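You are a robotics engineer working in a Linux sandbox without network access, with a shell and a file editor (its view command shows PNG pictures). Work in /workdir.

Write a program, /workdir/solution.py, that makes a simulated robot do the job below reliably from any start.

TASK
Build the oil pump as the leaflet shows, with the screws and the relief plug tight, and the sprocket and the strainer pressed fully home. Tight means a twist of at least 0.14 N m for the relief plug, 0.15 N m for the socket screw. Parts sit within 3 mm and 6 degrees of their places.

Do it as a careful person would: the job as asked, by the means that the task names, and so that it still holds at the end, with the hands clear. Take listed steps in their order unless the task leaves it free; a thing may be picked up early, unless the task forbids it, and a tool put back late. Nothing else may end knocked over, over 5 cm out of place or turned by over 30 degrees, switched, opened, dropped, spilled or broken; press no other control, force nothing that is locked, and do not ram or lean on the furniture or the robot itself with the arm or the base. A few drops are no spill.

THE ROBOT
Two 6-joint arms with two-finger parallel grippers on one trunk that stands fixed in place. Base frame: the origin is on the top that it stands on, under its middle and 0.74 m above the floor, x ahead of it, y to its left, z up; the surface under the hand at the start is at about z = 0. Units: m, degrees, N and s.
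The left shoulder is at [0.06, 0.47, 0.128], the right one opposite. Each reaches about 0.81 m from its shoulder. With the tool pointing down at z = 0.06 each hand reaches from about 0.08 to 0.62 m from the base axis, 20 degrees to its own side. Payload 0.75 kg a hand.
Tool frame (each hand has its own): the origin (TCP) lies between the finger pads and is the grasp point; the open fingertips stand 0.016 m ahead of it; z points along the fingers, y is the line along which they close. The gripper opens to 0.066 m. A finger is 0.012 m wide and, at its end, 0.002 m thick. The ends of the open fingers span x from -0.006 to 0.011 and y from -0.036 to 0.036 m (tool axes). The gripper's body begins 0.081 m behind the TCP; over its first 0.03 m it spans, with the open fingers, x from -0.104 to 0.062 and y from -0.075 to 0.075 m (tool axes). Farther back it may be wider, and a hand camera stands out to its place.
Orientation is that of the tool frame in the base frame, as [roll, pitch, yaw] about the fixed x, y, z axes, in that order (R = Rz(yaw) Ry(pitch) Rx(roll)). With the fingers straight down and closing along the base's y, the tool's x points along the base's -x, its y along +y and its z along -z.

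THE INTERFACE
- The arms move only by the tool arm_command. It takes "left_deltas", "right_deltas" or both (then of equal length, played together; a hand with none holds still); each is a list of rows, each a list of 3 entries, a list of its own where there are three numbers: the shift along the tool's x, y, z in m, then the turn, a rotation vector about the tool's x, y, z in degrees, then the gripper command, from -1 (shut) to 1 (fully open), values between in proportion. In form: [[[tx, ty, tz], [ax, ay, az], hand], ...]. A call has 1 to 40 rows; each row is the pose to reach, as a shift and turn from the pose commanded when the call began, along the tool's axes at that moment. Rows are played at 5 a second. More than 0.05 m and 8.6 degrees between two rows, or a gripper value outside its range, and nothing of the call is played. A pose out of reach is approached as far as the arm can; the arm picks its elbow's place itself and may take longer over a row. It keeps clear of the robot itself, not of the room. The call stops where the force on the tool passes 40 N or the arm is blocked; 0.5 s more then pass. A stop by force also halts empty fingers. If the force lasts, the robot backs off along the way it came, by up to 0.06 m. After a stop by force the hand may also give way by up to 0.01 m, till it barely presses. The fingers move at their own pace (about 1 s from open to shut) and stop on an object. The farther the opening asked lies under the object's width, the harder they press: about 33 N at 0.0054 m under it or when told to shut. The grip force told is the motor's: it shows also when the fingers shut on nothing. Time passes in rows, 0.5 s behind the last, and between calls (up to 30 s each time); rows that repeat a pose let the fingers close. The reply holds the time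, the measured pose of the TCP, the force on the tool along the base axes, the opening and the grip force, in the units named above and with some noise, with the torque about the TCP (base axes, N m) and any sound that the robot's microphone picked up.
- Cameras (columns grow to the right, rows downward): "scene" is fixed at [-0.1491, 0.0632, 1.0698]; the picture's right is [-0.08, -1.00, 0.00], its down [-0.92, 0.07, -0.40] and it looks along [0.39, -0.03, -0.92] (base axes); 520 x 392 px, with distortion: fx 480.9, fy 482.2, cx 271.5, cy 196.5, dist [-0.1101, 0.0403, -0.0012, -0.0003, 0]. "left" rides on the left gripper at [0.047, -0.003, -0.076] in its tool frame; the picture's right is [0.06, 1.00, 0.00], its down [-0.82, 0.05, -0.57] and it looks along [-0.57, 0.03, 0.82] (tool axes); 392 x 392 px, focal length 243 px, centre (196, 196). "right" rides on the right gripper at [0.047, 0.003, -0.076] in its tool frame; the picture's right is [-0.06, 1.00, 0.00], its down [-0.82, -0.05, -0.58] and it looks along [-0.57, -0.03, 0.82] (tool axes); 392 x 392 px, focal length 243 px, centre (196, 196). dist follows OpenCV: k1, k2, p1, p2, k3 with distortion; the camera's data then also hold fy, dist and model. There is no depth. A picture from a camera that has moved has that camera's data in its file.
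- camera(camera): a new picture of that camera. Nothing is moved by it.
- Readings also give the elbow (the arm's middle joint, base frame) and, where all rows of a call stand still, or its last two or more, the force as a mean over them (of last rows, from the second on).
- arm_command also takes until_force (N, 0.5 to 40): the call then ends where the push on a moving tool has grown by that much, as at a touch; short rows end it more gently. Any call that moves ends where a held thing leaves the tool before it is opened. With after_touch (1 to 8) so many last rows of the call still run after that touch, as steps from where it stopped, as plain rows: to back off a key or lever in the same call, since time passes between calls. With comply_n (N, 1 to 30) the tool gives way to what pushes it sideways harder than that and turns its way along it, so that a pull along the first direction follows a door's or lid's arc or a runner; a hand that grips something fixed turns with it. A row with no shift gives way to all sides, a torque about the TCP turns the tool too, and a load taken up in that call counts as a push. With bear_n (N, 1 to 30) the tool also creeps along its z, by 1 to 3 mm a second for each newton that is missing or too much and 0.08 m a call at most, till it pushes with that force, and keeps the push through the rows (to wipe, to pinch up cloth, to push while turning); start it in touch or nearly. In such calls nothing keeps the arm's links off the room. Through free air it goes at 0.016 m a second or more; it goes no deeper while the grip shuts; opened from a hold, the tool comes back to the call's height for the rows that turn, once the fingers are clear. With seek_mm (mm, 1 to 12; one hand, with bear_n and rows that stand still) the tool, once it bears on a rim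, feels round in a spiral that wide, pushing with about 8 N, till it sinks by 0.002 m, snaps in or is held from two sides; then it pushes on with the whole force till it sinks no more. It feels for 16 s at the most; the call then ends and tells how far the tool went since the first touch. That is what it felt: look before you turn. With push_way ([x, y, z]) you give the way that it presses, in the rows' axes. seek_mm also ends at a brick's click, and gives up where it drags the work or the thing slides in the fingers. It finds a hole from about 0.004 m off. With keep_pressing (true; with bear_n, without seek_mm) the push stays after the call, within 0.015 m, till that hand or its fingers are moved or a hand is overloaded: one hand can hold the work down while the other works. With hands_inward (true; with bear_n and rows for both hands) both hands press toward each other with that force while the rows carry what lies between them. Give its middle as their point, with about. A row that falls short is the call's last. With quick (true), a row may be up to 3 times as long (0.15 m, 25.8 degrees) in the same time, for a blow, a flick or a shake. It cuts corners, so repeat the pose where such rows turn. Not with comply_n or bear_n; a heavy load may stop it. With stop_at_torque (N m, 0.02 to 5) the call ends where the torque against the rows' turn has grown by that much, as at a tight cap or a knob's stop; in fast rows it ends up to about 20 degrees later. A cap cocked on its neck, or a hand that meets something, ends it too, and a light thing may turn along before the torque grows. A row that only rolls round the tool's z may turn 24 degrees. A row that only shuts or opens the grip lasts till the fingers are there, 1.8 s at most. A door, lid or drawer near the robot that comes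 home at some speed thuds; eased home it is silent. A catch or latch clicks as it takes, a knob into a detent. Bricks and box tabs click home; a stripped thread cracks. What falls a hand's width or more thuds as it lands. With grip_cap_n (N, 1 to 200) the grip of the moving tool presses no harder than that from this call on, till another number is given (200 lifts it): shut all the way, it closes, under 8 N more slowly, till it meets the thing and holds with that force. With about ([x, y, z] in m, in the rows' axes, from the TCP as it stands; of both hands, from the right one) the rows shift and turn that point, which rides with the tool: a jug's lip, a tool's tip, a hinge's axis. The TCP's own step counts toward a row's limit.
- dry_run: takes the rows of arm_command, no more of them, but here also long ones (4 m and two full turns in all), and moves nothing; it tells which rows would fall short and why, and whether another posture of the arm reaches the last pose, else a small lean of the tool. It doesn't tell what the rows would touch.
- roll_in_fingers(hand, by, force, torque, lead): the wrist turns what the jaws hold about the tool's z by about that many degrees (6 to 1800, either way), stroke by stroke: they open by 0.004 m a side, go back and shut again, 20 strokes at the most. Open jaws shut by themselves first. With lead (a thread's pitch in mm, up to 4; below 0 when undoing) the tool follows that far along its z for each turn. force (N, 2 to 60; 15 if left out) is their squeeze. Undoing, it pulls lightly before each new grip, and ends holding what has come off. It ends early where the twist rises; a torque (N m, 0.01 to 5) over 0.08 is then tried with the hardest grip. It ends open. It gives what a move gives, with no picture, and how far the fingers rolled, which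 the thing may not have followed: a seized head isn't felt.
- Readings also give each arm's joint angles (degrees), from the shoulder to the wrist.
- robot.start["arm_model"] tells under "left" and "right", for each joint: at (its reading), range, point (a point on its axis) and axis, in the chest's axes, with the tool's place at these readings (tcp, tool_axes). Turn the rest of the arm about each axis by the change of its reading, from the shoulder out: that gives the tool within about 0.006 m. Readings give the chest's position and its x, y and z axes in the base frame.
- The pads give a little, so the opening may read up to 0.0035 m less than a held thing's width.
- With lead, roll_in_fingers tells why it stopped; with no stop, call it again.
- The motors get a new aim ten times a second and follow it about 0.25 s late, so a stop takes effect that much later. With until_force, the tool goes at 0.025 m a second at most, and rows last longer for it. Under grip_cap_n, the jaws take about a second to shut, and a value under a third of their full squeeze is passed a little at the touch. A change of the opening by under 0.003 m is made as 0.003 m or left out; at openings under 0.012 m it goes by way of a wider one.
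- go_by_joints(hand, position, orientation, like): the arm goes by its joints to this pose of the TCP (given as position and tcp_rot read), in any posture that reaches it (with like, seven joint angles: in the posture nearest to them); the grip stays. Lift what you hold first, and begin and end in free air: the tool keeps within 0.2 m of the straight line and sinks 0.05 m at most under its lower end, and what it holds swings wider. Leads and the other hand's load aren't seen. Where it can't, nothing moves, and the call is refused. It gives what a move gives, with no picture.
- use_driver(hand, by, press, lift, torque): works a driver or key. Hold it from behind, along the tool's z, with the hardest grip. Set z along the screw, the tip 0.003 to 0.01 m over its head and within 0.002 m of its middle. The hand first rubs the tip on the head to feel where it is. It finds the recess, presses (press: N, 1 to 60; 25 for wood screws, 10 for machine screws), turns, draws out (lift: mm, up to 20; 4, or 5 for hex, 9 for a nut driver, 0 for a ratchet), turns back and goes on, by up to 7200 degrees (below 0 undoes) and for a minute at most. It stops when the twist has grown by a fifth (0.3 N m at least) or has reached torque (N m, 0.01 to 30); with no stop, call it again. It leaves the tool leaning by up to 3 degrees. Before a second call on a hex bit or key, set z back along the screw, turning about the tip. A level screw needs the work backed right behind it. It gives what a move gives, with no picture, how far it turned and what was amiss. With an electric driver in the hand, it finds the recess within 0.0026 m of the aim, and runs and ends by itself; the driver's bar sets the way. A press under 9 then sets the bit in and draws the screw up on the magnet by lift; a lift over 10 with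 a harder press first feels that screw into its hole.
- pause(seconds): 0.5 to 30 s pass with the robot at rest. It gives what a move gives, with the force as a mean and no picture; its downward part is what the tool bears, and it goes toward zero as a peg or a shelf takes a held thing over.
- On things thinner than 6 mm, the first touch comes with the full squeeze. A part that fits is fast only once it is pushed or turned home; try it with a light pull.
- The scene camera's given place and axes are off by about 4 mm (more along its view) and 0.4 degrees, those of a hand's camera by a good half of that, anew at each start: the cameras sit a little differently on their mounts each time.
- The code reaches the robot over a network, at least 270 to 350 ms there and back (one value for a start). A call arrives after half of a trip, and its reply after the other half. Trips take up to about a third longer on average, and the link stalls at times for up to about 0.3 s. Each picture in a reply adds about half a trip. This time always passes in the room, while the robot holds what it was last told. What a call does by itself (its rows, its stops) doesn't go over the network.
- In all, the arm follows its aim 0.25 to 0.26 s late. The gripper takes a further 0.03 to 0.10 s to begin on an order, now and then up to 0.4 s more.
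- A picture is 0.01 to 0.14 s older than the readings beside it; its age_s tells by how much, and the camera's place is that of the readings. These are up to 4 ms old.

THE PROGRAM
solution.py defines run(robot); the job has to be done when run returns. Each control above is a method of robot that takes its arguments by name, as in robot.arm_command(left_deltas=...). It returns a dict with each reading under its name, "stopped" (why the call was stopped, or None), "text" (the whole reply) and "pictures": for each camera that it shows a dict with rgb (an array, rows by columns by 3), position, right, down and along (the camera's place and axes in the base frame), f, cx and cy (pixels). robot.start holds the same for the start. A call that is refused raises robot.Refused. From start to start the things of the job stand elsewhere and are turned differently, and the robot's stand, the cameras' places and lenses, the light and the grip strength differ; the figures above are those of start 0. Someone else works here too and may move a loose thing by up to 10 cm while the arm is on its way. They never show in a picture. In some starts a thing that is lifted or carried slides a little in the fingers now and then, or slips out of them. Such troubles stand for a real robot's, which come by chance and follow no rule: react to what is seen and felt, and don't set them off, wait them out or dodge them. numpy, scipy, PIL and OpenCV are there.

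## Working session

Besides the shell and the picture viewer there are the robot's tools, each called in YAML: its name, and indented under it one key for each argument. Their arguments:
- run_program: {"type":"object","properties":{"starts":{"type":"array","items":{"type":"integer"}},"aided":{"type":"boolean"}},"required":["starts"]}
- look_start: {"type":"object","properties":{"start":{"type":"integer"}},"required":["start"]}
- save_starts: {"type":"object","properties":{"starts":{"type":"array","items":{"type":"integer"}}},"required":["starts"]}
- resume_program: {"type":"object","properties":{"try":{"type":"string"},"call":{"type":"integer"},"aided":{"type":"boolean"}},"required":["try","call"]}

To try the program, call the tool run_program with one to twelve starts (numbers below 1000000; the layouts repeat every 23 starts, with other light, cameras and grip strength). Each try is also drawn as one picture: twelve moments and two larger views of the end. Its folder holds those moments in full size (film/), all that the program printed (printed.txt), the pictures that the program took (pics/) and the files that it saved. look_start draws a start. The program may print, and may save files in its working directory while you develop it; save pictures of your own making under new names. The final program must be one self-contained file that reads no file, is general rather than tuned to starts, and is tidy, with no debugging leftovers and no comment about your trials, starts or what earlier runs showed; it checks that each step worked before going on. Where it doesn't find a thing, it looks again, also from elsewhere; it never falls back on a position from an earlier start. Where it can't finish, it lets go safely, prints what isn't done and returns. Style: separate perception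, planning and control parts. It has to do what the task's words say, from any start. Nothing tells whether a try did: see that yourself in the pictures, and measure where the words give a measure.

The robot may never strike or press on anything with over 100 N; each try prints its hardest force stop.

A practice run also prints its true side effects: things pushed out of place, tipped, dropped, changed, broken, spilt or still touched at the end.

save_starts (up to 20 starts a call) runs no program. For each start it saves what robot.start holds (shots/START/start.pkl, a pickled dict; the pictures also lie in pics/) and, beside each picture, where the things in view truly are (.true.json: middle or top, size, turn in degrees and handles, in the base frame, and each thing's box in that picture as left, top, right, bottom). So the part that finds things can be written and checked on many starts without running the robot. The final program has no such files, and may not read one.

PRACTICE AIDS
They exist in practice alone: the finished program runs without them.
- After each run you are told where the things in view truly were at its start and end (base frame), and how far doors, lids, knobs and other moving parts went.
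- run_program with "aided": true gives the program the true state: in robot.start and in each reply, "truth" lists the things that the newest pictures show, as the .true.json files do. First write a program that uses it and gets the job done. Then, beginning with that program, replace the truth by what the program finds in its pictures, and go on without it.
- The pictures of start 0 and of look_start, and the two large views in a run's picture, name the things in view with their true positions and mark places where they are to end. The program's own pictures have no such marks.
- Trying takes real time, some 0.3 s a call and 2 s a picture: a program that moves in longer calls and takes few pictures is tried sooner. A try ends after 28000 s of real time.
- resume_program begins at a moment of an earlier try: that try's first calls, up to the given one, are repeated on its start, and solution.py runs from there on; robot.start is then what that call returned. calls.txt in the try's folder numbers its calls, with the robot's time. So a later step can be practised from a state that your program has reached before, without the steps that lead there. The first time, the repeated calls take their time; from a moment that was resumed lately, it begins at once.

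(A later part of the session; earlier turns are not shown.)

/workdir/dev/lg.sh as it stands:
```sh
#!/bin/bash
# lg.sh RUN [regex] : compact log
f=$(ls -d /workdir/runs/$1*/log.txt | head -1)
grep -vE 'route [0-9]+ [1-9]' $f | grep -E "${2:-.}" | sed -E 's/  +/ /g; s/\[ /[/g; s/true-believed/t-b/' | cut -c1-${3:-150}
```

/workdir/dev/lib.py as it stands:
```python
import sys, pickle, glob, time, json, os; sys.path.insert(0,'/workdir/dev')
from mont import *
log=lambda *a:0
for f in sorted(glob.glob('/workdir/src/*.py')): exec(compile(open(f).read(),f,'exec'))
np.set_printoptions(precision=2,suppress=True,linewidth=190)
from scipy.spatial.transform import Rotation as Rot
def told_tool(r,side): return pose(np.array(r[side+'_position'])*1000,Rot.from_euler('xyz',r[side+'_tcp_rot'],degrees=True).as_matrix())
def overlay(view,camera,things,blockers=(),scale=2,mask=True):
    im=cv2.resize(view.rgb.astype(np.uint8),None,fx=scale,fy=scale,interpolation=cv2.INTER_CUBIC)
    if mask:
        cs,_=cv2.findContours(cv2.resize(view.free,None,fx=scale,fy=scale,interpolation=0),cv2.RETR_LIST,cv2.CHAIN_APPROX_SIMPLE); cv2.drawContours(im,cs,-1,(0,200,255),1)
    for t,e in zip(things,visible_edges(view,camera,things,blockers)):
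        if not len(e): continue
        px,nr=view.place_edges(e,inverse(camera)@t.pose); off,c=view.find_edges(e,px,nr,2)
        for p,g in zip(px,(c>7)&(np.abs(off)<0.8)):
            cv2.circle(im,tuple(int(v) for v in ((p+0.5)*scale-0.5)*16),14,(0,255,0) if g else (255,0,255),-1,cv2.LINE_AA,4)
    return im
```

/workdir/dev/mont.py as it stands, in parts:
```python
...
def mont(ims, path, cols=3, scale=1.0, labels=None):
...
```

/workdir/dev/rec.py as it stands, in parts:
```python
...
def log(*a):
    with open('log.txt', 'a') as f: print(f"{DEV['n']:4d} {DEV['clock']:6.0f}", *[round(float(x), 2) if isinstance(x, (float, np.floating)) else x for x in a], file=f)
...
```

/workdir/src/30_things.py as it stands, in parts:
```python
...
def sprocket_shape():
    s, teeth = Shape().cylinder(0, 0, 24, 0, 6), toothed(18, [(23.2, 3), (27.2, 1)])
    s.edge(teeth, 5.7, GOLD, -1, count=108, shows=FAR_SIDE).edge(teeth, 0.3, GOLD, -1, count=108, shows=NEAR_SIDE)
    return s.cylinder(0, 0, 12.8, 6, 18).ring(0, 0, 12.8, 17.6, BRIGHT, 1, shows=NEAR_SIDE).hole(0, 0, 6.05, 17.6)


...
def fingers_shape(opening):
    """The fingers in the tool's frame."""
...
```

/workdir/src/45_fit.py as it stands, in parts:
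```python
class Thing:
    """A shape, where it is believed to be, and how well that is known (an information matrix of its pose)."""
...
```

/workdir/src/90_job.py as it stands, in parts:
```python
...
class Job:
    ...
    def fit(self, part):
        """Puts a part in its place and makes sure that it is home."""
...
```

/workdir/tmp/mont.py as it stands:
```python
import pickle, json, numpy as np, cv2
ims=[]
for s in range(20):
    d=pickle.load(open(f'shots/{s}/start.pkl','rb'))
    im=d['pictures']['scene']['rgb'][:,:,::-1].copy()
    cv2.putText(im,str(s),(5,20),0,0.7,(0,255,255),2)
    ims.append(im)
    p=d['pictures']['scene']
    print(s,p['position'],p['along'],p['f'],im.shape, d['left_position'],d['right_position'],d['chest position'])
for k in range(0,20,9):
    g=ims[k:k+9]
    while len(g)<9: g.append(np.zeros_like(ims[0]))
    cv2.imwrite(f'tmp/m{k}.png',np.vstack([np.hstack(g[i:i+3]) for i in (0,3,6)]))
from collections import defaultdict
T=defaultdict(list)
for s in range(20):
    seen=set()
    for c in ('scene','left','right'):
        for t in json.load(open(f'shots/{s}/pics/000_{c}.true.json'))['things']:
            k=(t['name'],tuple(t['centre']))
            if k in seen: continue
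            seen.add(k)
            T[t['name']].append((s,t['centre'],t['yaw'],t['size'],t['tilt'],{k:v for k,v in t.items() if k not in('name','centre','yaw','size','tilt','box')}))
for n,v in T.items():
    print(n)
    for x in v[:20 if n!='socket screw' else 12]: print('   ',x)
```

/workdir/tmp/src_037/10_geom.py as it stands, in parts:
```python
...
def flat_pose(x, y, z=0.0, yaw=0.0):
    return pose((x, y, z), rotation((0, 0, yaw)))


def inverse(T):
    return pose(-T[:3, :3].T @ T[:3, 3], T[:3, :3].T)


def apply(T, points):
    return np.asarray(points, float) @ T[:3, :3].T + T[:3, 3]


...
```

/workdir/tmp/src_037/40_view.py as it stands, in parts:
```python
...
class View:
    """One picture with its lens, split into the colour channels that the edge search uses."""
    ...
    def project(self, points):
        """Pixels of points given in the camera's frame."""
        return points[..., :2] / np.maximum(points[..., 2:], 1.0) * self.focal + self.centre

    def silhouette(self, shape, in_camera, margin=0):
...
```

```bash
cd /workdir && for s in 3 8 12 14; do echo "== $s"; dev/lg.sh 041_start$s . 170 | awk '/CHECKPOINT.*tighten the screw 4/{f=1} f' | grep -E 'dipped|lowered|pressed|measured|tips|OVER|sought|cost|TROUBLE' | cut -c1-150 | awk '!/cost inf/ || c++<2' | head -36; done
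```

```text
== 3
 817 1679 shaft seal right cost 6.09 hold [180. 14. -15.] turn 270.0
 825 1700 shaft seal right cost 6.12 hold [180. 14. -15.] turn 270.0
 848 1745 dipped 106.0 [-0.02 0.73 -1.5 0.08 -0.47 -2.82] F [1.5 8.2 2. ] open 22.8
 849 1747 dipped again 106.0 [0.36 1.25 -1.98 0.15 -0.66 -3.06] F [4. 11.3 5.3] open 22.8
 851 1766 sought 106.0 [1.03 3.29 -7. 1.9 -1.23 -2.96] F [0.1 0.6 -3.7] open 22.8
 852 1768 lowered 79.4 [0.38 3.15 10.31 1.4 -0.45 -0.15] F [1.3 2.9 3.1] open 22.8
 853 1771 pressed 4 79.4 [0.29 2.35 9.52 1.37 -0.48 -0.16] F [0.9 -0.8 9.3] open 22.8
 854 1772 pressed 8 79.4 [0.3 2.46 9.42 1.4 -0.48 -0.15] F [1.6 6. 12.9] open 22.8
 855 1774 pressed 13 79.4 [0.36 2.03 1.33 0.51 -0.31 -0.19] F [0.3 -3.2 11. ] open 22.8
 856 1776 pressed 18 79.4 [0.35 2.03 0.93 0.49 -0.24 -0.28] F [3.6 13.2 17.8] open 22.8
 857 1778 pressed 22 79.4 [0.12 2. 0.02 0.45 -0.21 -0.05] F [2.3 7.8 16.8] open 22.8
 861 1784 measured shaft seal [(0.88, 0.9), (0.88, 1.3), (0.76, 1.7), (0.04, 11.1), (0.0, 16.9), (0.04, 19.8), (0.0, 24.0), (0.0, 28.0)] t-b [-0.22 -0
 870 1806 tips 6 [-0.98 0.43 0.65 0.05 0.03 0.02] F [1.6 0.1 11.4] False
 871 1807 tips 14 [-0.89 0.42 0.25 -0.03 0.14 -0. ] F [0.2 -0.9 16.5] False
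 872 1809 tips 22 [-0.9 0.42 0.15 -0. 0.19 0.01] F [-2.2 7.2 21.8] False
 874 1813 OVER shaft seal 0.15
 874 1813 sprocket right cost 11.9 hold [180. -24. 165.] turn 225.0
 879 1825 sprocket right cost 11.9 hold [180. -24. 165.] turn 225.0
 883 1834 sprocket right cost 11.9 hold [180. -24. 165.] turn 225.0
 889 1848 sprocket right cost 11.9 hold [180. -24. 165.] turn 225.0
 893 1856 TROUBLE the sprocket can't be taken ['fit', 'fetch']
 895 1862 sprocket right cost 11.9 hold [180. -24. 165.] turn 225.0
 899 1870 sprocket right cost 11.9 hold [180. -24. 165.] turn 225.0
 903 1879 sprocket right cost 11.9 hold [180. -24. 165.] turn 225.0
 907 1889 sprocket right cost 11.9 hold [180. -24. 165.] turn 225.0
 909 1894 TROUBLE the sprocket can't be taken ['fit', 'fetch']
 911 1900 sprocket right cost 11.9 hold [180. -24. 165.] turn 225.0
 915 1908 sprocket right cost 11.9 hold [180. -24. 165.] turn 225.0
 919 1917 sprocket right cost 11.9 hold [180. -24. 165.] turn 225.0
 923 1927 sprocket right cost 11.9 hold [180. -24. 165.] turn 225.0
 925 1932 TROUBLE the sprocket can't be taken ['fit', 'fetch']
 927 1938 sprocket right cost 11.9 hold [180. -24. 165.] turn 225.0
 931 1946 sprocket right cost 11.9 hold [180. -24. 165.] turn 225.0
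 935 1955 sprocket right cost 11.9 hold [180. -24. 165.] turn 225.0
 941 1969 sprocket right cost 11.9 hold [180. -24. 165.] turn 225.0
 943 1974 TROUBLE the sprocket can't be taken ['fit', 'fetch']
== 8
 714 1499 shaft seal right cost 5.08 hold [180. -14. -60.] turn 60.0
 721 1516 shaft seal right cost 5.1 hold [180. -14. -75.] turn 75.0
 732 1536 TROUBLE the right arm can't reach ['fit', 'insert', 'travel', 'route']
 734 1541 TROUBLE the right arm can't reach ['fit', 'insert', 'travel', 'route']
 743 1563 shaft seal right cost 5.08 hold [180. -14. -45.] turn 45.0
 752 1580 TROUBLE the right arm can't reach ['fit', 'insert', 'travel', 'route']
 761 1599 shaft seal right cost 5.08 hold [180. -14. -45.] turn 45.0
 775 1623 TROUBLE the right arm can't reach ['fit', 'insert', 'travel', 'route']
 784 1643 shaft seal right cost 5.08 hold [180. -14. -45.] turn 45.0
 795 1662 TROUBLE the right arm can't reach ['fit', 'insert', 'travel', 'route']
 804 1682 shaft seal right cost 5.08 hold [180. -14. -45.] turn 45.0
 823 1722 dipped 106.0 [-0.34 0.1 0.18 -0.29 0.58 -0.33] F [1. 3.5 1.7] open 22.8
 825 1735 sought 106.0 [-0.05 -1. -4.86 0.8 0.06 -0.18] F [-0.6 0.3 -1.6] open 22.8
 826 1738 lowered 79.4 [0.66 0.13 13.62 0.92 -0.42 0.05] F [-1.8 -8. 7.2] open 22.8
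 827 1740 pressed 4 79.4 [0.83 0.53 11.21 0.98 -0.42 0.01] F [-1. -0.1 14.1] open 22.8
 828 1742 pressed 8 79.4 [0.35 -0.36 1.96 0.09 -0.17 0.02] F [-2.2 -7.7 8.3] open 22.8
 829 1744 pressed 13 79.4 [0.46 -0.35 1.86 0.1 -0.18 -0.01] F [-0.8 2.2 16.5] open 22.8
 830 1746 pressed 18 79.4 [0.45 -0.36 1.65 0.13 -0.18 -0.17] F [-0.4 0.5 20.8] open 22.8
 831 1748 pressed 22 79.4 [0.53 -0.37 1.63 0.15 -0.09 -0.18] F [-1.4 -7.3 22.4] open 22.8
 835 1754 measured shaft seal [(1.0, -1.5), (1.0, -0.6), (0.93, 0.5), (0.53, 1.7), (0.13, 15.3), (0.07, 19.8), (0.07, 23.9), (0.03, 28.1)] t-b [0.18 0
 844 1775 tips 6 [-0.22 0.25 0.13 0.21 0.06 0.05] F [0.9 -0.8 12.4] False
 845 1777 tips 14 [-0.22 0.27 0.14 0.04 0.07 0.03] F [0.5 -3.1 14. ] False
 846 1779 tips 22 [-0.22 0.26 0.15 0.01 -0.01 0.05] F [-0.4 0.5 23.6] False
 848 1783 OVER shaft seal 0.15
 848 1783 sprocket right cost 4.64 hold [180. -14. -150.] turn 285.0
 853 1799 sprocket right cost 4.1 hold [180. -14. -90.] turn 225.0
 870 1834 dipped 106.0 [0.24 -1.25 -5.42 -0.74 0.22 -0.3 ] F [-2.6 -6.8 -4.9] open 25.3
 871 1836 lowered 89.3 [0.3 -0.41 2.45 0.12 -0.15 0.18] F [-3.7 -9. -4.5] open 25.3
 872 1838 pressed 4 89.3 [0.55 -0.46 0.25 -0.02 -0.29 0.2 ] F [-1.1 -2.5 1.4] open 25.3
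 876 1844 measured sprocket [(0.15, 0.6), (0.16, 2.2), (0.16, 3.8), (0.14, 5.6), (0.01, 15.5)] t-b [0.46 -0.37 -3.11] yaw 145.0 (-134.8) tilt 0 z [0.0
 882 1860 tips 6 [0.34 0.07 0.7 0.01 -0.04 0.05] F [-0.1 -1.5 11.7] False
 883 1862 tips 14 [0.34 0.07 0.7 -0.06 -0.09 0.04] F [-0.1 2.9 13.6] False
 884 1864 tips 22 [0.34 0.08 -0.31 0.09 0.01 0.05] F [-0.4 2. 22.2] True
 886 1868 OVER sprocket -0.31
 886 1868 strainer left cost 0.0 hold [180. -0. 120.] turn 0.0
 905 1905 dipped 51.5 [0.4 0.53 -5.38 0.43 0.72 0.64] F [-0.7 0.5 -2.5] open 48.3
== 12
 784 1560 shaft seal right cost 15.38 hold [180. -24. -150.] turn 255.0
 810 1613 dipped 106.0 [-0.65 -0.3 -2.37 -0.53 -0.29 -3.34] F [-0.5 -0.5 1.2] open 22.9
 811 1616 lowered 79.4 [-0.03 2.67 21.21 1.92 -0.19 -0.39] F [-2.9 -10.2 10.5] open 22.8
 812 1618 pressed 4 79.4 [-0.18 2.56 20.49 1.96 -0.47 -0.12] F [-4.1 -9.4 15.8] open 22.8
 813 1620 pressed 8 79.4 [-0.14 2.05 19.81 1.92 -0.29 0.05] F [-3.1 -9.2 20.3] open 22.8
 814 1622 pressed 13 79.4 [-0.15 2.02 19.49 1.83 -0.14 -0.27] F [-3.3 -8. 26.8] open 22.8
 815 1624 pressed 18 79.4 [-0.21 1.86 18.36 1.67 -0.28 -0.21] F [-6.1 -13.8 27.3] open 22.9
 816 1626 pressed 22 79.4 [-0.31 2.15 17.46 1.63 -0.25 -0.29] F [-2.2 -10.4 32.3] open 22.9
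 820 1632 measured shaft seal [(0.23, 5.0), (0.7, 13.2), (0.97, 15.1), (1.0, 16.2), (1.0, 16.9), (1.0, 17.6), (1.0, 18.3), (0.93, 19.4)] t-b [-0.28 -0
 827 1650 tips 6 [1.47 -1.82 4.31 -0.84 -0.52 -0.15] F [1.5 -2.3 9.9] False
 828 1652 tips 14 [1.48 -1.79 -0.28 -0.32 -0.2 0.27] F [0.5 -0.2 14.2] False
 829 1653 tips 22 [1.57 -1.38 -0.39 -0.29 -0.22 0.27] F [4.3 -7.2 19.3] False
 831 1658 OVER shaft seal -0.39
 831 1658 sprocket right cost 12.0 hold [180. -24. 135.] turn 330.0
 851 1698 dipped 106.0 [0.08 -0.24 -7.5 -1.22 0.12 -1.24] F [-0.6 -1.2 -3.8] open 24.9
 852 1701 lowered 89.3 [0.61 1.04 6.09 0.6 -0.23 -0.23] F [1.1 2.1 4.2] open 24.9
 853 1703 pressed 4 89.3 [0.66 1.09 5.97 0.51 -0.15 -0.06] F [-3. -7.4 10.7] open 24.9
 854 1705 pressed 8 89.3 [0.67 1.09 5.77 0.48 -0.13 -0.15] F [0.1 -3.2 14.1] open 24.9
 855 1707 pressed 13 89.3 [0.02 1.42 1.41 0.1 -0.05 0.01] F [-2.8 -7.9 13.8] open 25.0
 856 1708 pressed 18 89.3 [0.01 0.93 1.14 0.41 -0.28 -0. ] F [4.4 8.3 17.8] open 25.0
 857 1710 pressed 22 89.3 [-0.01 0.86 -1.12 -0.03 -0.18 -0.04] F [-3.7 -7.5 19.9] open 25.0
 861 1716 measured sprocket [(0.16, 0.7), (0.18, 4.7), (0.2, 7.7), (0.19, 10.4), (0.15, 13.3)] t-b [-0.02 -0.53 -7.96] yaw -150.0 (-27.6) tilt 0 z [0.
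 861 1716 strainer left cost 0.0 hold [180. -0. 150.] turn 330.0
 877 1750 dipped 51.5 [-0.92 0.99 -5.46 1.1 0.84 0.11] F [-1.3 2.6 -3. ] open 48.4
 878 1752 lowered 38 [0.6 -0.41 1.45 -0.19 -0.23 0.05] F [-1.3 1.7 0.1] open 48.3
 879 1754 pressed 4 38 [0.9 -0.96 1.24 -0.3 -0.29 0.05] F [-1.6 2.7 5.1] open 48.3
 880 1755 pressed 8 38 [0.9 -0.95 1.14 -0.29 -0.29 0.05] F [-1.4 0.1 10.6] open 48.3
 881 1757 pressed 13 38 [0.89 -1.05 1.04 -0.29 -0.29 0.05] F [-1.6 1.3 15. ] open 48.4
 882 1758 pressed 18 38 [0.85 -0.89 0.95 -0.25 -0.26 0.05] F [-1.1 1.2 18.3] open 48.4
 883 1760 pressed 22 38 [-0.21 -0.53 -0.05 -0.07 -0.14 -0.06] F [-1.7 0.4 21.7] open 48.3
 887 1765 measured strainer [(0.93, 0.3), (0.93, 0.5), (0.91, 0.7), (0.41, 12.3), (0.38, 14.4)] t-b [0.05 0.29 -0.34] yaw -119.0 (-30.1) tilt 0 z [0.0
== 14
 749 1542 shaft seal right cost 15.43 hold [180. -24. -45.] turn 150.0
 775 1598 dipped 106.0 [0.46 0.77 -2.35 -0.14 -0.04 -0.65] F [1.7 6. 2.5] open 22.7
 776 1601 lowered 79.4 [0.31 1.97 23.39 1.91 -0.3 -0.26] F [-5. -14.2 11.9] open 22.7
 777 1603 pressed 4 79.4 [0.24 2.01 23.3 2.03 -0.45 -0.23] F [-3.2 -10.8 19.8] open 22.7
 778 1605 pressed 8 79.4 [0.12 1.94 23.07 1.86 -0.46 -0.02] F [-6.8 -16. 21.1] open 22.7
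 779 1607 pressed 13 79.4 [-0.12 2.28 18.09 1.53 -0.54 -0.09] F [0.5 -2. 31.1] open 22.7
 780 1609 pressed 18 79.4 [-0.26 2.28 17.58 1.56 -0.46 0. ] F [-0.9 -4.9 32. ] open 22.7
 781 1610 pressed 22 79.4 [-0.25 1.94 16.87 1.47 -0.47 0.01] F [-7.2 -16. 29.7] open 22.7
 785 1617 measured shaft seal [(0.23, 8.1), (0.7, 13.0), (1.0, 14.8), (1.0, 15.9), (1.0, 16.7), (1.0, 17.4), (1.0, 18.2), (0.83, 19.3)] t-b [0.2 -0.24
 792 1636 tips 6 [0.69 -2.69 4.71 -0.92 -0.31 -0.02] F [0.6 -1.7 13.1] False
 793 1637 tips 14 [0.5 -2.39 0.57 -0.43 -0.07 -0.03] F [1.8 -3.7 15.3] False
 794 1639 tips 22 [0.31 -2.39 0.56 -0.53 -0.11 -0.03] F [2.2 -3.8 19.2] False
 796 1644 OVER shaft seal 0.56
 796 1644 sprocket right cost 12.06 hold [180. -24. 165.] turn 240.0
 807 1667 TROUBLE the right arm can't reach ['fit', 'insert', 'travel', 'route']
 809 1672 TROUBLE the right arm can't reach ['fit', 'insert', 'travel', 'route']
 818 1692 sprocket left cost 4.07 hold [180. -14. -165.] turn 285.0
 824 1712 sprocket left cost 4.07 hold [180. -14. -165.] turn 285.0
 831 1734 sprocket left cost 4.07 hold [180. -14. -165.] turn 285.0
 837 1754 sprocket left cost 4.07 hold [180. -14. -165.] turn 285.0
 840 1765 TROUBLE the sprocket can't be taken ['fit', 'fetch']
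 842 1769 sprocket left cost 4.07 hold [180. -14. -165.] turn 285.0
 847 1781 sprocket left cost 4.06 hold [180. -14. -165.] turn 285.0
 853 1802 sprocket left cost 4.06 hold [180. -14. -165.] turn 285.0
 859 1823 sprocket left cost 4.07 hold [180. -14. -165.] turn 285.0
 862 1833 TROUBLE the sprocket can't be taken ['fit', 'fetch']
 864 1837 sprocket left cost 4.07 hold [180. -14. -165.] turn 285.0
 870 1851 sprocket left cost 4.06 hold [180. -14. -165.] turn 285.0
 876 1871 sprocket left cost 4.06 hold [180. -14. -165.] turn 285.0
 882 1892 sprocket left cost 4.06 hold [180. -14. -165.] turn 285.0
 885 1903 TROUBLE the sprocket can't be taken ['fit', 'fetch']
 887 1907 sprocket left cost 4.06 hold [180. -14. -165.] turn 285.0
 892 1919 sprocket left cost 4.06 hold [180. -14. -165.] turn 285.0
 898 1940 sprocket left cost 4.06 hold [180. -14. -165.] turn 285.0
 904 1961 sprocket left cost 4.06 hold [180. -14. -165.] turn 285.0
 907 1971 TROUBLE the sprocket can't be taken ['fit', 'fetch']
```

```bash
cd /workdir && cat > dev/tr.py <<'E'
import pickle,sys,glob,numpy as np
run,name,side,a,b=sys.argv[1:6]
start,L=pickle.load(open(glob.glob(f'/workdir/runs/{run}/rec.pkl')[0],'rb'))
L=[l for l in L if isinstance(l[2],dict)]
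off=int(sys.argv[6]) if len(sys.argv)>6 else 0
for i in range(int(a),int(b)+1):
    n,k,r=L[i-1-off]; ts=[t for t in r.get('truth',[]) if t['name']==name]
    print(i,n[:6],len(k.get(side+'_deltas',[])),{x:y for x,y in k.items() if x in('bear_n','seek_mm')} or '',*[f"{[round(1000*c) for c in t['centre']]} y{t['yaw']:.0f} t{t['tilt']}" for t in ts],np.round(np.array(r.get(side+'_position',[0]))*1000,1),r.get(side+'_ft_force',''),r.get(side+'_opening',''),r.get('heard',''))
E
python dev/tr.py 041_start2 'shaft seal' left 854 889
```

```text
854 camera 0  [256, 111, 113] y111 t0 [0]   
855 arm_co 0  [255, 111, 113] y112 t0 [259.3 394.7 240.2] [-0.6, 0.5, -0.9] 0.0174 
856 arm_co 0  [256, 112, 109] y112 t0 [259.3 394.7 240.2] [-0.4, 0.6, -1.3] 0.0174 
857 arm_co 0  [256, 112, 108] y112 t7 [259.3 394.7 240.2] [-0.7, 0.3, -0.4] 0.0174 
858 arm_co 0  [256, 112, 108] y112 t7 [259.3 394.7 240.2] [0.2, -0.2, -0.1] 0.0174 
859 arm_co 0  [257, 112, 108] y112 t9 [259.3 394.7 240.2] [0.0, -0.7, 0.2] 0.0174 
860 arm_co 0  [256, 112, 107] y112 t17 [259.3 394.7 240.2] [-0.5, 0.0, 0.0] 0.0174 
861 arm_co 0  [256, 112, 106] y112 t20 [259.3 394.7 240.2] [-1.1, -0.5, -0.7] 0.0174 
862 arm_co 0  [256, 112, 106] y112 t20 [259.3 394.7 240.2] [-0.1, 1.2, -0.3] 0.0174 
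863 arm_co 0  [256, 112, 106] y112 t20 [259.3 394.7 240.2] [-0.8, 0.7, -0.7] 0.0174 
864 arm_co 0  [256, 112, 106] y112 t20 [259.3 394.7 240.2] [-0.3, 1.1, -0.2] 0.0174 
865 arm_co 0  [256, 112, 106] y112 t20 [259.3 394.7 240.2] [-0.1, -0.2, 0.0] 0.0174 
866 camera 0  [256, 112, 106] y112 t20 [0]   
867 arm_co 0  [256, 112, 106] y112 t20 [259.3 394.7 240.2] [0.2, 0.0, -0.6] 0.0174 
868 arm_co 0  [256, 112, 106] y112 t20 [259.3 394.7 240.2] [0.0, -0.1, -0.4] 0.0174 
869 arm_co 14  [256, 112, 106] y112 t20 [254.3 110.9 158.7] [1.7, -1.4, -0.1] 0.0174 
870 arm_co 2  [256, 112, 106] y112 t20 [254.3 111.  158.8] [0.7, -2.1, -0.7] 0.0174 
871 camera 0  [256, 112, 106] y112 t20 [0]   
872 arm_co 8  [256, 112, 106] y112 t20 [253.9 112.2 134.6] [-1.6, 1.5, -1.6] 0.0174 
873 arm_co 11  [255, 113, 106] y118 t30 [251.2 109.4 126.3] [-2.4, 3.5, -0.1] 0.0237 
874 go_by_ 0  [256, 112, 106] y118 t30 [252.  110.7 126.6] [0.0, 1.2, -0.9] 0.0187 
875 go_by_ 0  [256, 112, 106] y119 t30 [252.1 110.6 126.6] [-0.1, 0.6, 0.1] 0.0187 
876 arm_co 13  [255, 113, 106] y120 t31 [252.5 109.7 194.9] [2.3, -2.4, -0.3] 0.0156 
877 camera 0  [255, 113, 106] y120 t31 [0]   
878 arm_co 6  [255, 113, 106] y120 t31 [252.2 111.9 138.1] [1.3, -2.0, 1.3] 0.0156 
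879 arm_co 2  [255, 113, 106] y120 t31 [252.3 111.7 138.1] [1.1, -2.2, 1.2] 0.0156 
880 camera 0  [255, 113, 106] y120 t31 [0]   
881 arm_co 8  [255, 113, 106] y119 t29 [252.6 109.9 126.7] [-2.1, 3.0, 11.9] 0.0166 
882 go_by_ 0  [255, 113, 106] y120 t29 [252.6 110.  126.8] [1.4, -0.6, 1.5] 0.0166 
883 arm_co 5  [255, 113, 106] y120 t31 [253.8 108.5 125.7] [-2.2, 2.3, 9.8] 0.0156 
884 arm_co 5  [255, 114, 106] y121 t34 [253.8 108.7 125.4] [-1.1, -0.3, 9.3] 0.0156 
885 arm_co 5  [255, 114, 106] y123 t36 [254.  109.  125.2] [-1.1, 1.4, 8.3] 0.0156 
886 arm_co 5  [255, 114, 106] y124 t38 [254.  109.1 124.8] [0.3, -1.8, 13.3] 0.0159 
887 arm_co 5  [255, 114, 105] y124 t39 [254.2 108.9 124.7] [-0.1, 0.2, 12.9] 0.0159 
888 arm_co 7  [256, 114, 106] y124 t39 [254.5 108.2 124.7] [-2.4, 3.4, 34.4] 0.0169 
889 arm_co 5  [256, 114, 106] y123 t40 [254.7 108.6 124.8] [-1.2, 1.1, 3.6] 0.0161 
```

```bash
cd /workdir && cat > dev/st.py <<'E'
import re,sys,glob,collections
rows=collections.defaultdict(list)
for f in sorted(glob.glob(f'/workdir/runs/{sys.argv[1]}*/log.txt')):
    s=f.split('start')[1].split('/')[0]; part=None; cur=None
    for l in open(f):
        m=re.match(r'\s*\d+\s+\d+ (.+?) (left|right) cost',l)
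        if m: part=re.sub(r' \d','',m.group(1)); cur=None
        m=re.match(r'\s*\d+\s+\d+\s+(dipped again|dipped|sought|lowered|pressed \d+) ([\d.]+) \[(.*?)\]',l)
        if m:
            if cur is None: cur=[s+':']; rows[part].append(cur)
            v=[float(x) for x in m.group(3).split()]; t={'dipped':'d','dipped again':'a','sought':'S','lowered':'L'}.get(m.group(1),'p')
            cur.append(f'{t}{v[2]:.1f}')
for p,r in rows.items():
    if len(sys.argv)>2 and not re.search(sys.argv[2],p): continue
    print(p,' | '.join(' '.join(c) for c in r))
E
python dev/st.py 041
```

```text
idler pin 12: d-3.8 L0.2 | 14: d-5.0 L-0.6 | 15: d-3.4 L0.4 | 2: d-3.5 L0.1 | 3: d-3.9 L1.1 | 4: d-4.4 L0.7 | 6: d-1.5 a-6.7 L-0.2 | 8: d-4.7 L-0.0 | 9: d-5.2 L0.5
drive gear 12: d-6.9 d-4.8 L-1.1 | 14: d-5.4 d-4.2 L-1.2 | 15: d-4.5 d-5.8 L-1.3 | 2: d-4.8 d-5.0 L-0.9 | 3: d-5.1 d-4.2 L-0.8 | 4: d-5.4 d-6.5 L-1.1 | 6: d-6.4 d-6.7 L1.0 | 8: d-5.3 d-6.6 L-1.0 | 9: d-5.9 d-5.2 L3.3 p3.3 p3.3
idler gear 12: d-3.4 L-0.8 | 14: d-4.1 L1.1 | 15: d-4.7 L-0.4 | 2: d-5.1 L0.1 | 3: d-5.0 L1.1 | 4: d-5.4 L2.6 p-0.8 | 8: d-5.7 L-0.6 | 9: d-5.4 L0.5
dowel 12: d-3.1 L4.9 p4.9 p3.7 p1.4 p0.6 p-0.6 | 12: d-2.7 L5.0 p4.9 p4.8 p2.7 p1.6 p-3.7 | 14: d-2.9 L3.5 p2.7 p1.7 p-0.6 | 14: d-1.4 a-1.4 S-6.2 L3.9 p3.8 p3.8 p2.3 p1.8 p-0.7 | 15: d-2.5 L3.3 p3.3 p3.2 p-0.4 | 15: d-0.9 S-7.8 L2.2 p2.2 p2.2 p1.5 p0.2 | 2: d-1.1 S-8.0 L2.3 p2.2 p1.9 p-0.3 | 2: d-1.3 a-1.6 S-7.5 L2.8 p2.7 p2.2 p2.1 p-1.3 | 3: d-2.3 L4.2 p3.7 p3.5 p2.1 p1.5 p-1.5 | 3: d-1.8 a-2.8 L5.2 p4.6 p4.2 p3.1 p-0.1 | 4: d-0.8 S-7.0 L3.0 p2.9 p2.7 p2.3 p-1.1 | 4: d-0.1 S-7.1 L2.8 p2.7 p2.5 p2.4 p-1.4 | 8: d-0.2 S-6.4 L3.6 p3.7 p3.6 p1.9 p-0.7 | 8: d-1.0 S-7.7 L2.5 p2.5 p2.5 p2.2 p-1.7 | 9: d-0.4 S-6.3 L3.8 p3.8 p3.8 p2.2 p-0.9 | 9: d-1.4 a-2.8 L6.2 p4.7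 p1.7 p-0.3
relief piston 12: d-3.4 L1.1 | 14: d-2.0 a-4.2 L0.6 | 15: d-4.0 L-0.3 | 2: d-6.2 L-0.6 | 3: d-1.6 a-6.2 L3.1 p-0.1 | 4: d-5.1 L0.2 | 8: d-5.5 L-1.2 | 9: d-5.3 L-0.3
relief spring 12: d-6.4 L2.3 p0.4 | 14: d-4.5 L-0.3 | 15: d-4.3 L-0.2 | 2: d-4.7 L1.7 p0.4 | 3: d-6.3 L2.6 p1.8 p0.5 | 4: d-3.6 L0.1 | 8: d-5.8 L1.3 | 9: d-1.9 a-6.2 L1.7 p0.7
relief plug 12: d-0.7 L1.9 p0.9 | 14: d-0.7 L0.9 | 15: d-1.5 L0.0 | 2: d-0.7 L0.8 | 3: d-1.1 L0.5 | 4: d-0.2 L1.3 | 8: d-1.2 L0.3 | 9: d-1.6 L-0.1
cover 12: d-6.9 d-4.9 L-0.1 | 14: d-6.2 d-5.0 L-0.2 | 15: d-5.8 d-5.8 L0.3 | 2: d-5.0 d-2.5 L0.8 | 3: d-0.4 S-8.1 d-2.8 L0.5 | 4: d-5.0 d-5.6 L-0.0 | 8: d-6.7 d-5.3 L0.4
screw 12: d-4.7 L1.2 | 12: d-4.7 L-0.3 | 12: d-6.0 L-0.8 | 12: d-3.4 L1.1 | 14: d-4.8 L-0.2 | 14: d-4.0 L-0.2 | 14: d-4.5 L-0.2 | 14: d-4.1 L-0.7 | 15: d-1.6 a-6.0 L-0.2 | 15: d-5.2 L0.5 | 15: d-8.9 L0.0 | 15: d-4.5 L-0.9 | 2: d-4.4 L-0.4 | 2: d-6.5 L0.5 | 2: d0.6 S-2.1 d-6.6 L0.4 | 2: d-7.9 L0.2 | 3: d-2.8 L-0.1 | 3: d-8.2 L-0.7 | 3: d-3.7 L-0.0 | 3: d-9.7 L-0.1 | 4: d-6.9 L1.8 p1.4 | 4: d-6.6 L0.0 | 4: d-4.6 L0.5 | 4: d-5.0 L1.4 | 8: d-6.0 L-0.2 | 8: d-5.0 L-0.3 | 8: d-4.4 L-0.0 | 8: d-4.1 L-0.1
shaft seal 12: d-2.4 L21.2 p20.5 p19.8 p19.5 p18.4 p17.5 | 14: d-2.4 L23.4 p23.3 p23.1 p18.1 p17.6 p16.9 | 2: d-2.4 L22.9 p22.7 p22.3 p20.6 p16.4 p15.3 | 3: d-1.5 a-2.0 S-7.0 L10.3 p9.5 p9.4 p1.3 p0.9 p0.0 | 8: d0.2 S-4.9 L13.6 p11.2 p2.0 p1.9 p1.6 p1.6
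sprocket 12: d-7.5 L6.1 p6.0 p5.8 p1.4 p1.1 p-1.1 | 8: d-5.4 L2.5 p0.2
strainer 12: d-5.5 L1.4 p1.2 p1.1 p1.0 p0.9 p-0.1 | 8: d-5.4 L1.1 p0.9 p0.8 p0.7 p0.6 p-0.7
```

```bash
cd /workdir && dev/lg.sh 041_start4 . 160 | awk '/screw 4 .* cost/{f=1} f&&n++<24'
```

```text
 411 850 screw 4 right cost 1.11 hold [180. -14. -60.] turn 60.0
 414 863 look#99 (0.94, 238) [0.24 -0.32 0.13 0.04 0.12 -0.08] 
 416 866 look#100 (0.92, 150) [0. -0.14 0.05 -0.02 0.02 0.01] 
 416 866 line_up 0 [0.6 -0.22 0. -0. 0.02 -0.05]
 421 875 line_up 4 [0.77 -0.34 0. -0.02 0.15 -0.12]
 422 877 gripped screw 4 11.5 moved [-0.08 0.39 0.17 -0.18 -0.12 -0.11]
 427 890 look#101 (0.75, 355) [0.28 0.04 0.02 -0.17 0.11 -0.08] t-b [-0.01 -0.24 0.74] yaw -30.0 (60.1) tilt 2 z [0.086, 0.115]
 427 890 grasp#102 0.31 8 [-0.02 -0.01 -0.03 -0.01 0.06 -0. ]
 429 893 look#103 (0.71, 247) [0.25 0.08 0.12 -0.03 0.12 -0.02] t-b [-0.07 0.38 -0.05] yaw -30.0 (59.7) tilt 2 z [0.061, 0.09]
 429 893 grasp#104 0.38 10 [0.01 0.01 -0.02 -0.04 0.11 -0. ]
 433 900 line_up 4 [0.37 -0.09 0. -0.02 0.57 0.17]
 434 903 dipped 60.7 [-2.22 -0. -5.04 -0.9 -0.38 -0.17] F [0.1 -0.6 -0.9] open 11.5
 435 905 lowered 49.5 [0.93 0.49 1.38 0.07 -0.29 -0.17] F [2.8 10.6 3.2] open 11.8
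 439 910 look#105 (0.78, 369) [0.42 -0.15 -0.42 -0.02 0.08 0.01] 
 439 910 measured screw 4 [(0.11, -1.0), (0.11, 3.9), (0.05, 8.4), (0.08, 13.2)] t-b [1.89 -0.04 1.5 ] yaw -34.0 (59.8) tilt 16 z [0.048, 0.08]
 439 910 CHECKPOINT 17 fit the screw 4 call 439
 441 918 stroke ...................................................................
 443 924 look#106 (0.79, 531) [-0.18 0.08 -0.17 -0.04 0.05 -0.12] 
 446 928 look#107 (0.77, 445) [-0.07 0.12 -0.11 0.04 0.04 0.03] 
 448 932 line_up 1 [0.15 -0.58 0. -0.62 0.14 -0.06]
 450 938 stroke 329.65 open 10.6 twist -0.02 z 48.49
 452 944 back -0.01
 454 947 line_up 2 [-0.07 0.6 0. -0.24 0.07 0.25]
 456 954 stroke 329.8 open 12.2 twist 0.01 z 47.49
```

```bash
cd /workdir && dev/lg.sh 041_start4 'measured' 160 | cut -c1-140; dev/lg.sh 041_start4 . 140 | awk '/CHECKPOINT.*tighten the screw 3/{f=1} f&&n++<14'; for s in 3 6 14; do dev/lg.sh 041_start$s 'scan|^ *[0-9]+ +[0-9]+ +(sprocket|idler gear) [0-9]' 130 | tail -22 | head -7; echo; done
```

```text
 53 108 measured idler pin [(0.55, 0.4), (0.56, 1.4), (0.53, 2.2), (0.43, 10.3)] t-b [0.58 0.23 -0.86] yaw -93.0 (0.0) tilt 0 z [0.014, 0.05
 77 153 measured drive gear [(0.92, 1.2), (0.92, 2.1), (0.92, 3.1), (0.91, 3.9), (0.9, 4.7), (0.37, 16.4), (0.28, 24.4)] t-b [-0.02 -0.09 -2
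 106 211 measured idler gear [(0.99, 2.1), (0.97, 2.4), (0.97, 2.8), (0.95, 3.2), (0.17, 9.5), (0.06, 22.7), (0.05, 26.1)] t-b [-0.11 -0.62 
 138 283 measured dowel 1 [(0.62, 3.1), (0.61, 4.3), (0.66, 6.2), (0.5, 13.7)] t-b [0.09 0.17 -3.47] yaw -10.0 (90.0) tilt 1 z [0.044, 0.069
 174 365 measured dowel 2 [(0.81, 4.9), (0.79, 5.6), (0.76, 6.2), (0.79, 7.0)] t-b [-0.33 0.1 -1.15] yaw -115.0 (-15.1) tilt 2 z [0.044, 0.0
 209 435 measured relief piston [(0.0, 0.0), (0.0, 4.0), (0.0, 8.0), (0.0, 12.0), (0.0, 16.0), (0.0, 20.0), (0.0, 24.0), (0.0, 28.0)] t-b [0
 232 483 measured relief spring [(0.0, 0.0), (0.0, 4.0), (0.0, 8.0), (0.0, 12.0), (0.0, 16.0), (0.0, 20.0), (0.0, 24.0), (0.0, 28.0)] t-b [0
 261 538 measured relief plug [(0.73, 0.2), (0.71, 1.6)] t-b [-0.24 -0.13 0.28] yaw 105.0 (135.9) tilt 0 z [0.062, 0.082]
 294 612 ! left {'stop_at_torque': 0.1} stopped in row 8 (left hand): the torque grew by the amount asked; the commanded pose is now the mea
 331 684 measured cover [(0.7, 1.0), (0.7, 1.0), (0.71, 1.1), (0.21, 11.4), (0.23, 20.6), (0.23, 22.7), (0.23, 23.1), (0.23, 26.2)] t-b [0.1
 355 735 measured screw 1 [(0.78, -1.5), (0.81, 0.6), (0.61, 3.1), (0.36, 10.0)] t-b [0.19 0.1 -0.07] yaw 99.0 (-165.2) tilt 0 z [0.05, 0.07
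 385 794 measured screw 2 [(0.83, -0.8), (0.83, -0.1), (0.44, 0.8), (0.27, 11.2)] t-b [-0.06 -0.08 0.31] yaw -121.0 (-29.9) tilt 0 z [0.049,
 411 850 measured screw 3 [(0.67, -1.6), (0.72, 1.3), (0.64, 4.6), (0.28, 9.2)] t-b [0.01 -0.01 -0.76] yaw -14.0 (74.8) tilt 0 z [0.05, 0.07
 439 910 measured screw 4 [(0.11, -1.0), (0.11, 3.9), (0.05, 8.4), (0.08, 13.2)] t-b [1.89 -0.04 1.5 ] yaw -34.0 (59.8) tilt 16 z [0.048, 0.
 494 1041 ! left {'stop_at_torque': 0.1} stopped in row 10 (left hand): the torque grew by the amount asked; the commanded pose is now the m
 588 1225 ! left {'stop_at_torque': 0.1} stopped in row 16 (left hand): the torque grew by the amount asked; the commanded pose is now the m
 652 1368 ! left {'stop_at_torque': 0.1} stopped in row 14 (left hand): the torque grew by the amount asked; the commanded pose is now the m
 677 1411 CHECKPOINT 20 tighten the screw 3 call 677
 677 1411 stroke ...................................................................
 679 1416 look#116 (0.77, 647) [-0.15 0.29 -0.45 0.05 0.06 -0.02] 
 682 1419 look#117 (0.72, 506) [-0.08 -0.1 -0.04 -0.01 -0.04 -0. ] 
 688 1431 line_up 5 [-1.06 0.63 -3.53 -0.15 0.35 -0.11]
 692 1436 look#118 (0.72, 510) [-0.02 -0.05 0.02 -0.01 -0.01 -0.01] 
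 698 1447 line_up 5 [-0.82 0.93 -3.44 0.02 0.61 -0.32]
 702 1452 look#119 (0.72, 515) [0. -0.02 0.07 -0.01 -0.01 0. ] 
 708 1463 line_up 5 [-0.75 1.62 -3.39 0.27 0.44 0.3 ]
 708 1463 TROUBLE the fingers don't get hold of the screw 4 ['tighten', 'run', 'take_head']
 710 1468 stroke ...................................................................
 712 1470 look#120 (0.77, 648) [0.05 -0.04 -0.05 0.01 0.02 -0.01] 
 715 1474 look#121 (0.71, 500) [-0.17 0.09 -0.04 0.01 0.01 0.01] 
 721 1485 line_up 5 [-0.47 0.18 -3.72 -0.07 0.45 -0.32]
 925 1932 scan sprocket [0.4, 0.08, 0.04] [246.83 -323.05] t-b [0.1 1.73 0.51] yaw -93.0 (7.1) tilt 0 z [0.0, 0.018]
 929 1941 scan sprocket [0.43, 0.06, 0.06] [246.82 -322.79] t-b [0.11 1.47 0.51] yaw -93.0 (7.2) tilt 0 z [0.0, 0.018]
 931 1946 scan sprocket [0.54, 0.11, 0.03] [246.85 -323.09] t-b [0.08 1.78 0.52] yaw -93.0 (7.0) tilt 0 z [0.0, 0.018]
 933 1951 scan sprocket [0.41, 0.07, 0.03] [246.48 -322.97] t-b [0.45 1.65 0.51] yaw -93.0 (7.0) tilt 0 z [0.0, 0.018]
 935 1955 scan sprocket [0.6, 0.1, 0.05] [246.71 -323.25] t-b [0.23 1.93 0.52] yaw -93.0 (6.8) tilt 0 z [0.0, 0.018]
 937 1960 scan sprocket [0.47, 0.06, 0.05] [246.65 -323.11] t-b [0.28 1.79 0.5 ] yaw -93.0 (7.0) tilt 0 z [0.0, 0.018]
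 941 1969 scan sprocket [0.57, 0.1, 0.02] [246.74 -323.38] t-b [0.2 2.06 0.53] yaw -93.0 (6.9) tilt 0 z [0.0, 0.018]

 732 2004 scan cover [0.95, 0.78, 0.13] [281.62 492.99] t-b [0.71 -3.69 0.22] yaw -105.0 (-15.1) tilt 0 z [0.0, 0.027]
 732 2004 scan shaft seal [0.58, 0.53, 0.42] [317.56 371.79] t-b [-253.7 -618.61 0.35] yaw -107.0 (0.2) tilt 0 z [0.0, 0.009]
 736 2015 scan idler gear [0.2, 0.18, 0.15] [402.34 166.59] t-b [-226.27 300.27 0.02] yaw -116.0 (14.0) tilt 0 z [0.0, 0.024]
 738 2021 scan idler gear [0.19, 0.11, 0.09] [274.72 495.26] t-b [-97.38 -27.9 -0.22] yaw -116.0 (3.4) tilt 0 z [0.0, 0.024]
 738 2021 scan cover [0.98, 0.73, 0.34] [282.28 491.15] t-b [0.04 -1.84 0.78] yaw -105.0 (-15.2) tilt 0 z [0.0, 0.027]
 740 2030 scan idler gear [0.15, 0.14, 0.11] [5.15 64.43] t-b [170.51 403.97 -0.15] yaw -116.0 (10.8) tilt 0 z [0.0, 0.024]
 742 2034 scan idler gear [0.12, 0.11, 0.1] [183.9 211.51] t-b [-7.67 256.19 -0.13] yaw -116.0 (-3.4) tilt 0 z [0.0, 0.024]

 840 1765 scan sprocket [0.33, 0.12, 0.1] [72.62 -100.78] t-b [1.47 0.31 -0.12] yaw -80.0 (-0.1) tilt 0 z [0.0, 0.018]
 844 1771 scan sprocket [0.37, 0.09, 0.07] [72.57 -100.69] t-b [1.51 0.22 -0.11] yaw -80.0 (0.0) tilt 0 z [0.0, 0.018]
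 847 1781 scan sprocket [0.48, 0.06, 0.05] [72.38 -100.5 ] t-b [1.71 0.03 -0.12] yaw -80.0 (0.1) tilt 0 z [0.0, 0.018]
 850 1792 scan sprocket [0.39, 0.09, 0.08] [72.84 -100.73] t-b [1.24 0.26 -0.11] yaw -80.0 (0.1) tilt 0 z [0.0, 0.018]
 853 1802 scan sprocket [0.46, 0.07, 0.06] [72.47 -100.38] t-b [1.61 -0.09 -0.12] yaw -80.0 (0.4) tilt 0 z [0.0, 0.018]
 856 1813 scan sprocket [0.34, 0.1, 0.07] [72.66 -100.32] t-b [1.43 -0.15 -0.12] yaw -80.0 (0.1) tilt 0 z [0.0, 0.018]
 859 1823 scan sprocket [0.51, 0.07, 0.05] [72.26 -100.71] t-b [1.82 0.24 -0.12] yaw -80.0 (-0.0) tilt 0 z [0.0, 0.018]
```

```bash
cd /workdir && dev/lg.sh 041_start13 . 260 | awk '$1>=36 && $1<=62' | grep -v scan | cut -c1-330 | head -24; dev/lg.sh 041_start9 . 200 | awk '/cover .* cost/{f=1} f&&n++<14' | cut -c1-150
```

```text
 37 78 look#9 (0.8, 228) [-0.08 0.28 -0.09 -0.08 -0.03 0.01] 
 37 78 line_up 0 [1.24 -0.38 0. 0.04 0.02 0.14]
 39 83 line_up 1 [-0.56 -0.18 0. 0.02 0.02 -0.05]
 40 84 gripped idler pin 10.8 moved [0. 0. 0. 0. 0. 0.]
 43 90 ! left {} stopped in row 5 (left hand): the held thing left the tool; the commanded pose is now the measured one stopped in row 5 (left hand): the held thing left the tool; the commanded pose is now the measured one
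 44 91 TROUBLE the left arm was stopped: stopped in row 5 (left hand): the held thing left the tool; the commanded pose is now the measured one ['fit', 'fetch', 'pick', 'rise', 'move', 'follow', 'play']
 47 98 idler pin left cost 0.01 hold [180. -0. 90.] turn 30.0
 49 100 look#10 (0.82, 691) [0.55 0.3 -0.24 0.02 0.23 0.01] 
 51 104 look#11 (0.9, 763) [-0.27 0.24 0.08 -0.04 -0.12 0.07] 
 54 116 ! left {} a pose is out of its reach left hand out of reach, approached as far as the arm can: row 20 (row 20: the arm would meet the robot's body; short by 0.006 m and 0.0 degrees)
 55 117 TROUBLE the left arm was stopped: a pose is out of its reach ['fit', 'fetch', 'find', 'go_to_see', 'travel', 'follow', 'play']
 57 122 idler pin left cost 0.01 hold [180. -0. 90.] turn 30.0
 59 127 look#12 (0.82, 686) [-0.02 -0.23 0.03 0.01 0.02 -0.04] 
 61 130 look#13 (0.9, 757) [0.01 0.08 0.06 -0.05 -0.06 0.01] 
 348 696 cover left cost 0.04 hold [180. -0. 90.] turn 0.0
 350 704 look#71 (0.96, 218) [1.44 0.44 0.21 -0.06 -0.12 -0.1 ] 
 350 704 scan cover [0.78, 0.58, 0.39] [370.12 482.86] t-b [0.38 -3.08 0.63] yaw -86.0 (3.9) tilt 0 z [0.0, 0.027]
 352 707 look#72 (0.77, 337) [-0.11 -0.48 0.1 0.08 0.04 -0. ] 
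 352 707 cover 0.69 195 [0.03 -0.24 0.13 -0.16 0. -0.03] z 0.41 t-b [0.36 -2.84 0.51] yaw -86.0 (3.8) tilt 0 z [0.0, 0.027]
 352 707 line_up 0 [1.27 -1.01 0. -0.19 -0.03 -0.32]
 353 710 line_up 0 [-0.11 0.23 0. 0.03 -0.13 0.1 ]
 354 712 gripped cover 27.6 moved [-0.1 0.13 0.09 -0.05 -0.01 0. ]
 358 722 ! left {} stopped in row 15 (left hand): the held thing left the tool; the commanded pose is now the measured one stopped in row 15 (left han
 359 723 TROUBLE the left arm was stopped: stopped in row 15 (left hand): the held thing left the tool; the commanded pose is now the measured one ['f
 362 728 cover left cost inf hold None turn None
 364 731 look#73 (0.83, 184) [-0.2 -0.08 0.17 0.02 0. -0.01] 
 364 731 scan cover [0.12, 0.08, 0.04] [344.86 262.08] t-b [7.27 99.54 9.83] yaw -108.0 (3.4) tilt 11 z [-0.001, 0.048]
 368 743 look#74 (0.52, 47) [0. 0.05 0.02 0.01 0.01 0.01] 
```

```bash
cd /workdir && cat dev/see.py; dev/lg.sh 041_start6 'scan idler|idler gear [0-9l]|look#' 130 | awk '$1>=78' | head -14
```

```text
exec(open('dev/lib.py').read())
SH={p.name:p.shape for p in list_parts()}; SH.update({'body':body_shape(),'left tray':tray_shape(55),'right tray':tray_shape(56)})
L=pickle.load(open(glob.glob(f'runs/{sys.argv[1]}*/log.pkl')[0],'rb'))
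ims=[];lab=[]
for a in sys.argv[2:]:
    i=int(a.rstrip('rf')); tag,side,r,cam,M,op,th,held=L[i]; v=View(r['pictures'][side]); v.free=1-v.silhouette(fingers_shape(op),inverse(M),1)
    sc=1 if 'f' in a else 2
    im=overlay(v,cam,[Thing(n,SH[n],T) for n,T in th+held],scale=sc) if 'r' not in a else cv2.resize(v.rgb.astype(np.uint8),None,fx=sc,fy=sc,interpolation=cv2.INTER_CUBIC)
    ims.append(im if 'f' in a else im[60:500,180:620]); lab.append(f'{i} {tag}')
mont(ims,'tmp/a.png',3,1,lab)
 79 158 look#18 (0.95, 405) [0.22 0.04 0.03 0.14 -0.03 0.02] t-b [-0.77 -0.59 -3.54] yaw -118.0 (-120.2) tilt 0 z [0.058, 0.15]
 81 161 look#20 (0.93, 384) [-0.22 -0.04 0.22 0.02 -0.03 -0.02] t-b [0.63 -0.89 -3.45] yaw -119.0 (-120.1) tilt 1 z [0.036, 0.129]
 91 177 look#22 (0.89, 354) [-0.1 0. 0.02 -0.02 -0.01 0.01] t-b [0.01 -0.7 -2.64] yaw -119.0 (-119.8) tilt 1 z [0.025, 0.118]
 99 191 look#23 (0.9, 524) [-0.26 -0.04 -0.33 -0.06 -0.02 0. ] 
 99 191 idler gear left cost inf hold [180. -33. 170.] turn 139.19
 103 200 look#24 (1.0, 40) [0.01 -0.26 0.05 -0.04 0. 0.01] 
 103 200 scan idler gear [0.17, 0.17, 0.11] [282.43 489.79] t-b [-105.11 -22.47 -0.21] yaw -116.0 (0.1) tilt 0 z [0.0, 0.024]
 105 205 look#25 (0.98, 120) [-0.22 0.21 0.52 0.01 -0.01 -0.03] 
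 105 205 scan idler gear [0.2, 0.18, 0.17] [393.48 206.79] t-b [-217.26 260.1 0.01] yaw -116.0 (-8.6) tilt 0 z [0.0, 0.024]
 107 209 look#26 (0.83, 962) [-0.29 0.4 -0.47 -0.01 -0.17 -0.02] 
 107 209 scan idler gear [0.15, 0.14, 0.14] [188.28 208.45] t-b [-12.05 259.23 -0.13] yaw -116.0 (10.0) tilt 0 z [0.0, 0.024]
 109 213 look#27 (0.74, 437) [-0.75 0.34 -0.29 0.01 0.16 0.06] 
 109 213 scan idler gear [0.17, 0.13, 0.1] [7.17 64.05] t-b [168.5 404.34 -0.15] yaw -116.0 (8.2) tilt 0 z [0.0, 0.024]
 111 220 look#28 (0.81, 870) [0.34 0.46 0.56 -0.08 -0.13 0.11] 
```

```bash
cd /workdir
cat > tmp/sp.py <<'E'
exec(open('dev/lib.py').read())
import re
ims=[];lab=[];keep=[]
for s in (3,14,8,12):
    L=pickle.load(open(f'runs/041_start{s}/log.pkl','rb')); last=None; got=[]
    for l in open(f'runs/041_start{s}/log.txt'):
        m=re.search(r'look#(\d+)',l)
        if m: last=int(m.group(1))
        m=re.search(r'scan sprocket \[([\d.]+).*?\] \[(.*?)\].*yaw [-\d.]+ \((.*?)\)',l)
        if m and float(m.group(1))>0.25: got.append((last,float(m.group(1)),[float(x) for x in m.group(2).split()],float(m.group(3))))
    for i,sh,xy,yaw in got[:3]+got[-3:]:
        tag,side,r,cam,M,op,th,held=L[i]; keep.append((s,r['pictures'][side],cam,M,op,flat_pose(*xy,0,yaw),sh))
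    for _,pic,cam,M,op,T,sh in keep[-2:]:
        v=View(pic); v.free=1-v.silhouette(fingers_shape(op),inverse(M),1); t=Thing('s',sprocket_shape(),T)
        im=overlay(v,cam,[t],scale=3); c=np.int32(v.project(apply(inverse(cam),T[:3,3]))*3); im=np.pad(im,((200,200),(200,200),(0,0)))[c[1]+50:c[1]+350,c[0]+50:c[0]+350]
        ims.append(im); lab.append(f'{s} {sh}')
pickle.dump(keep,open('tmp/sprockets.pkl','wb')); print(len(keep))
mont(ims,'tmp/a.png',4,1,lab)
E
python tmp/sp.py
```

```text
20
```

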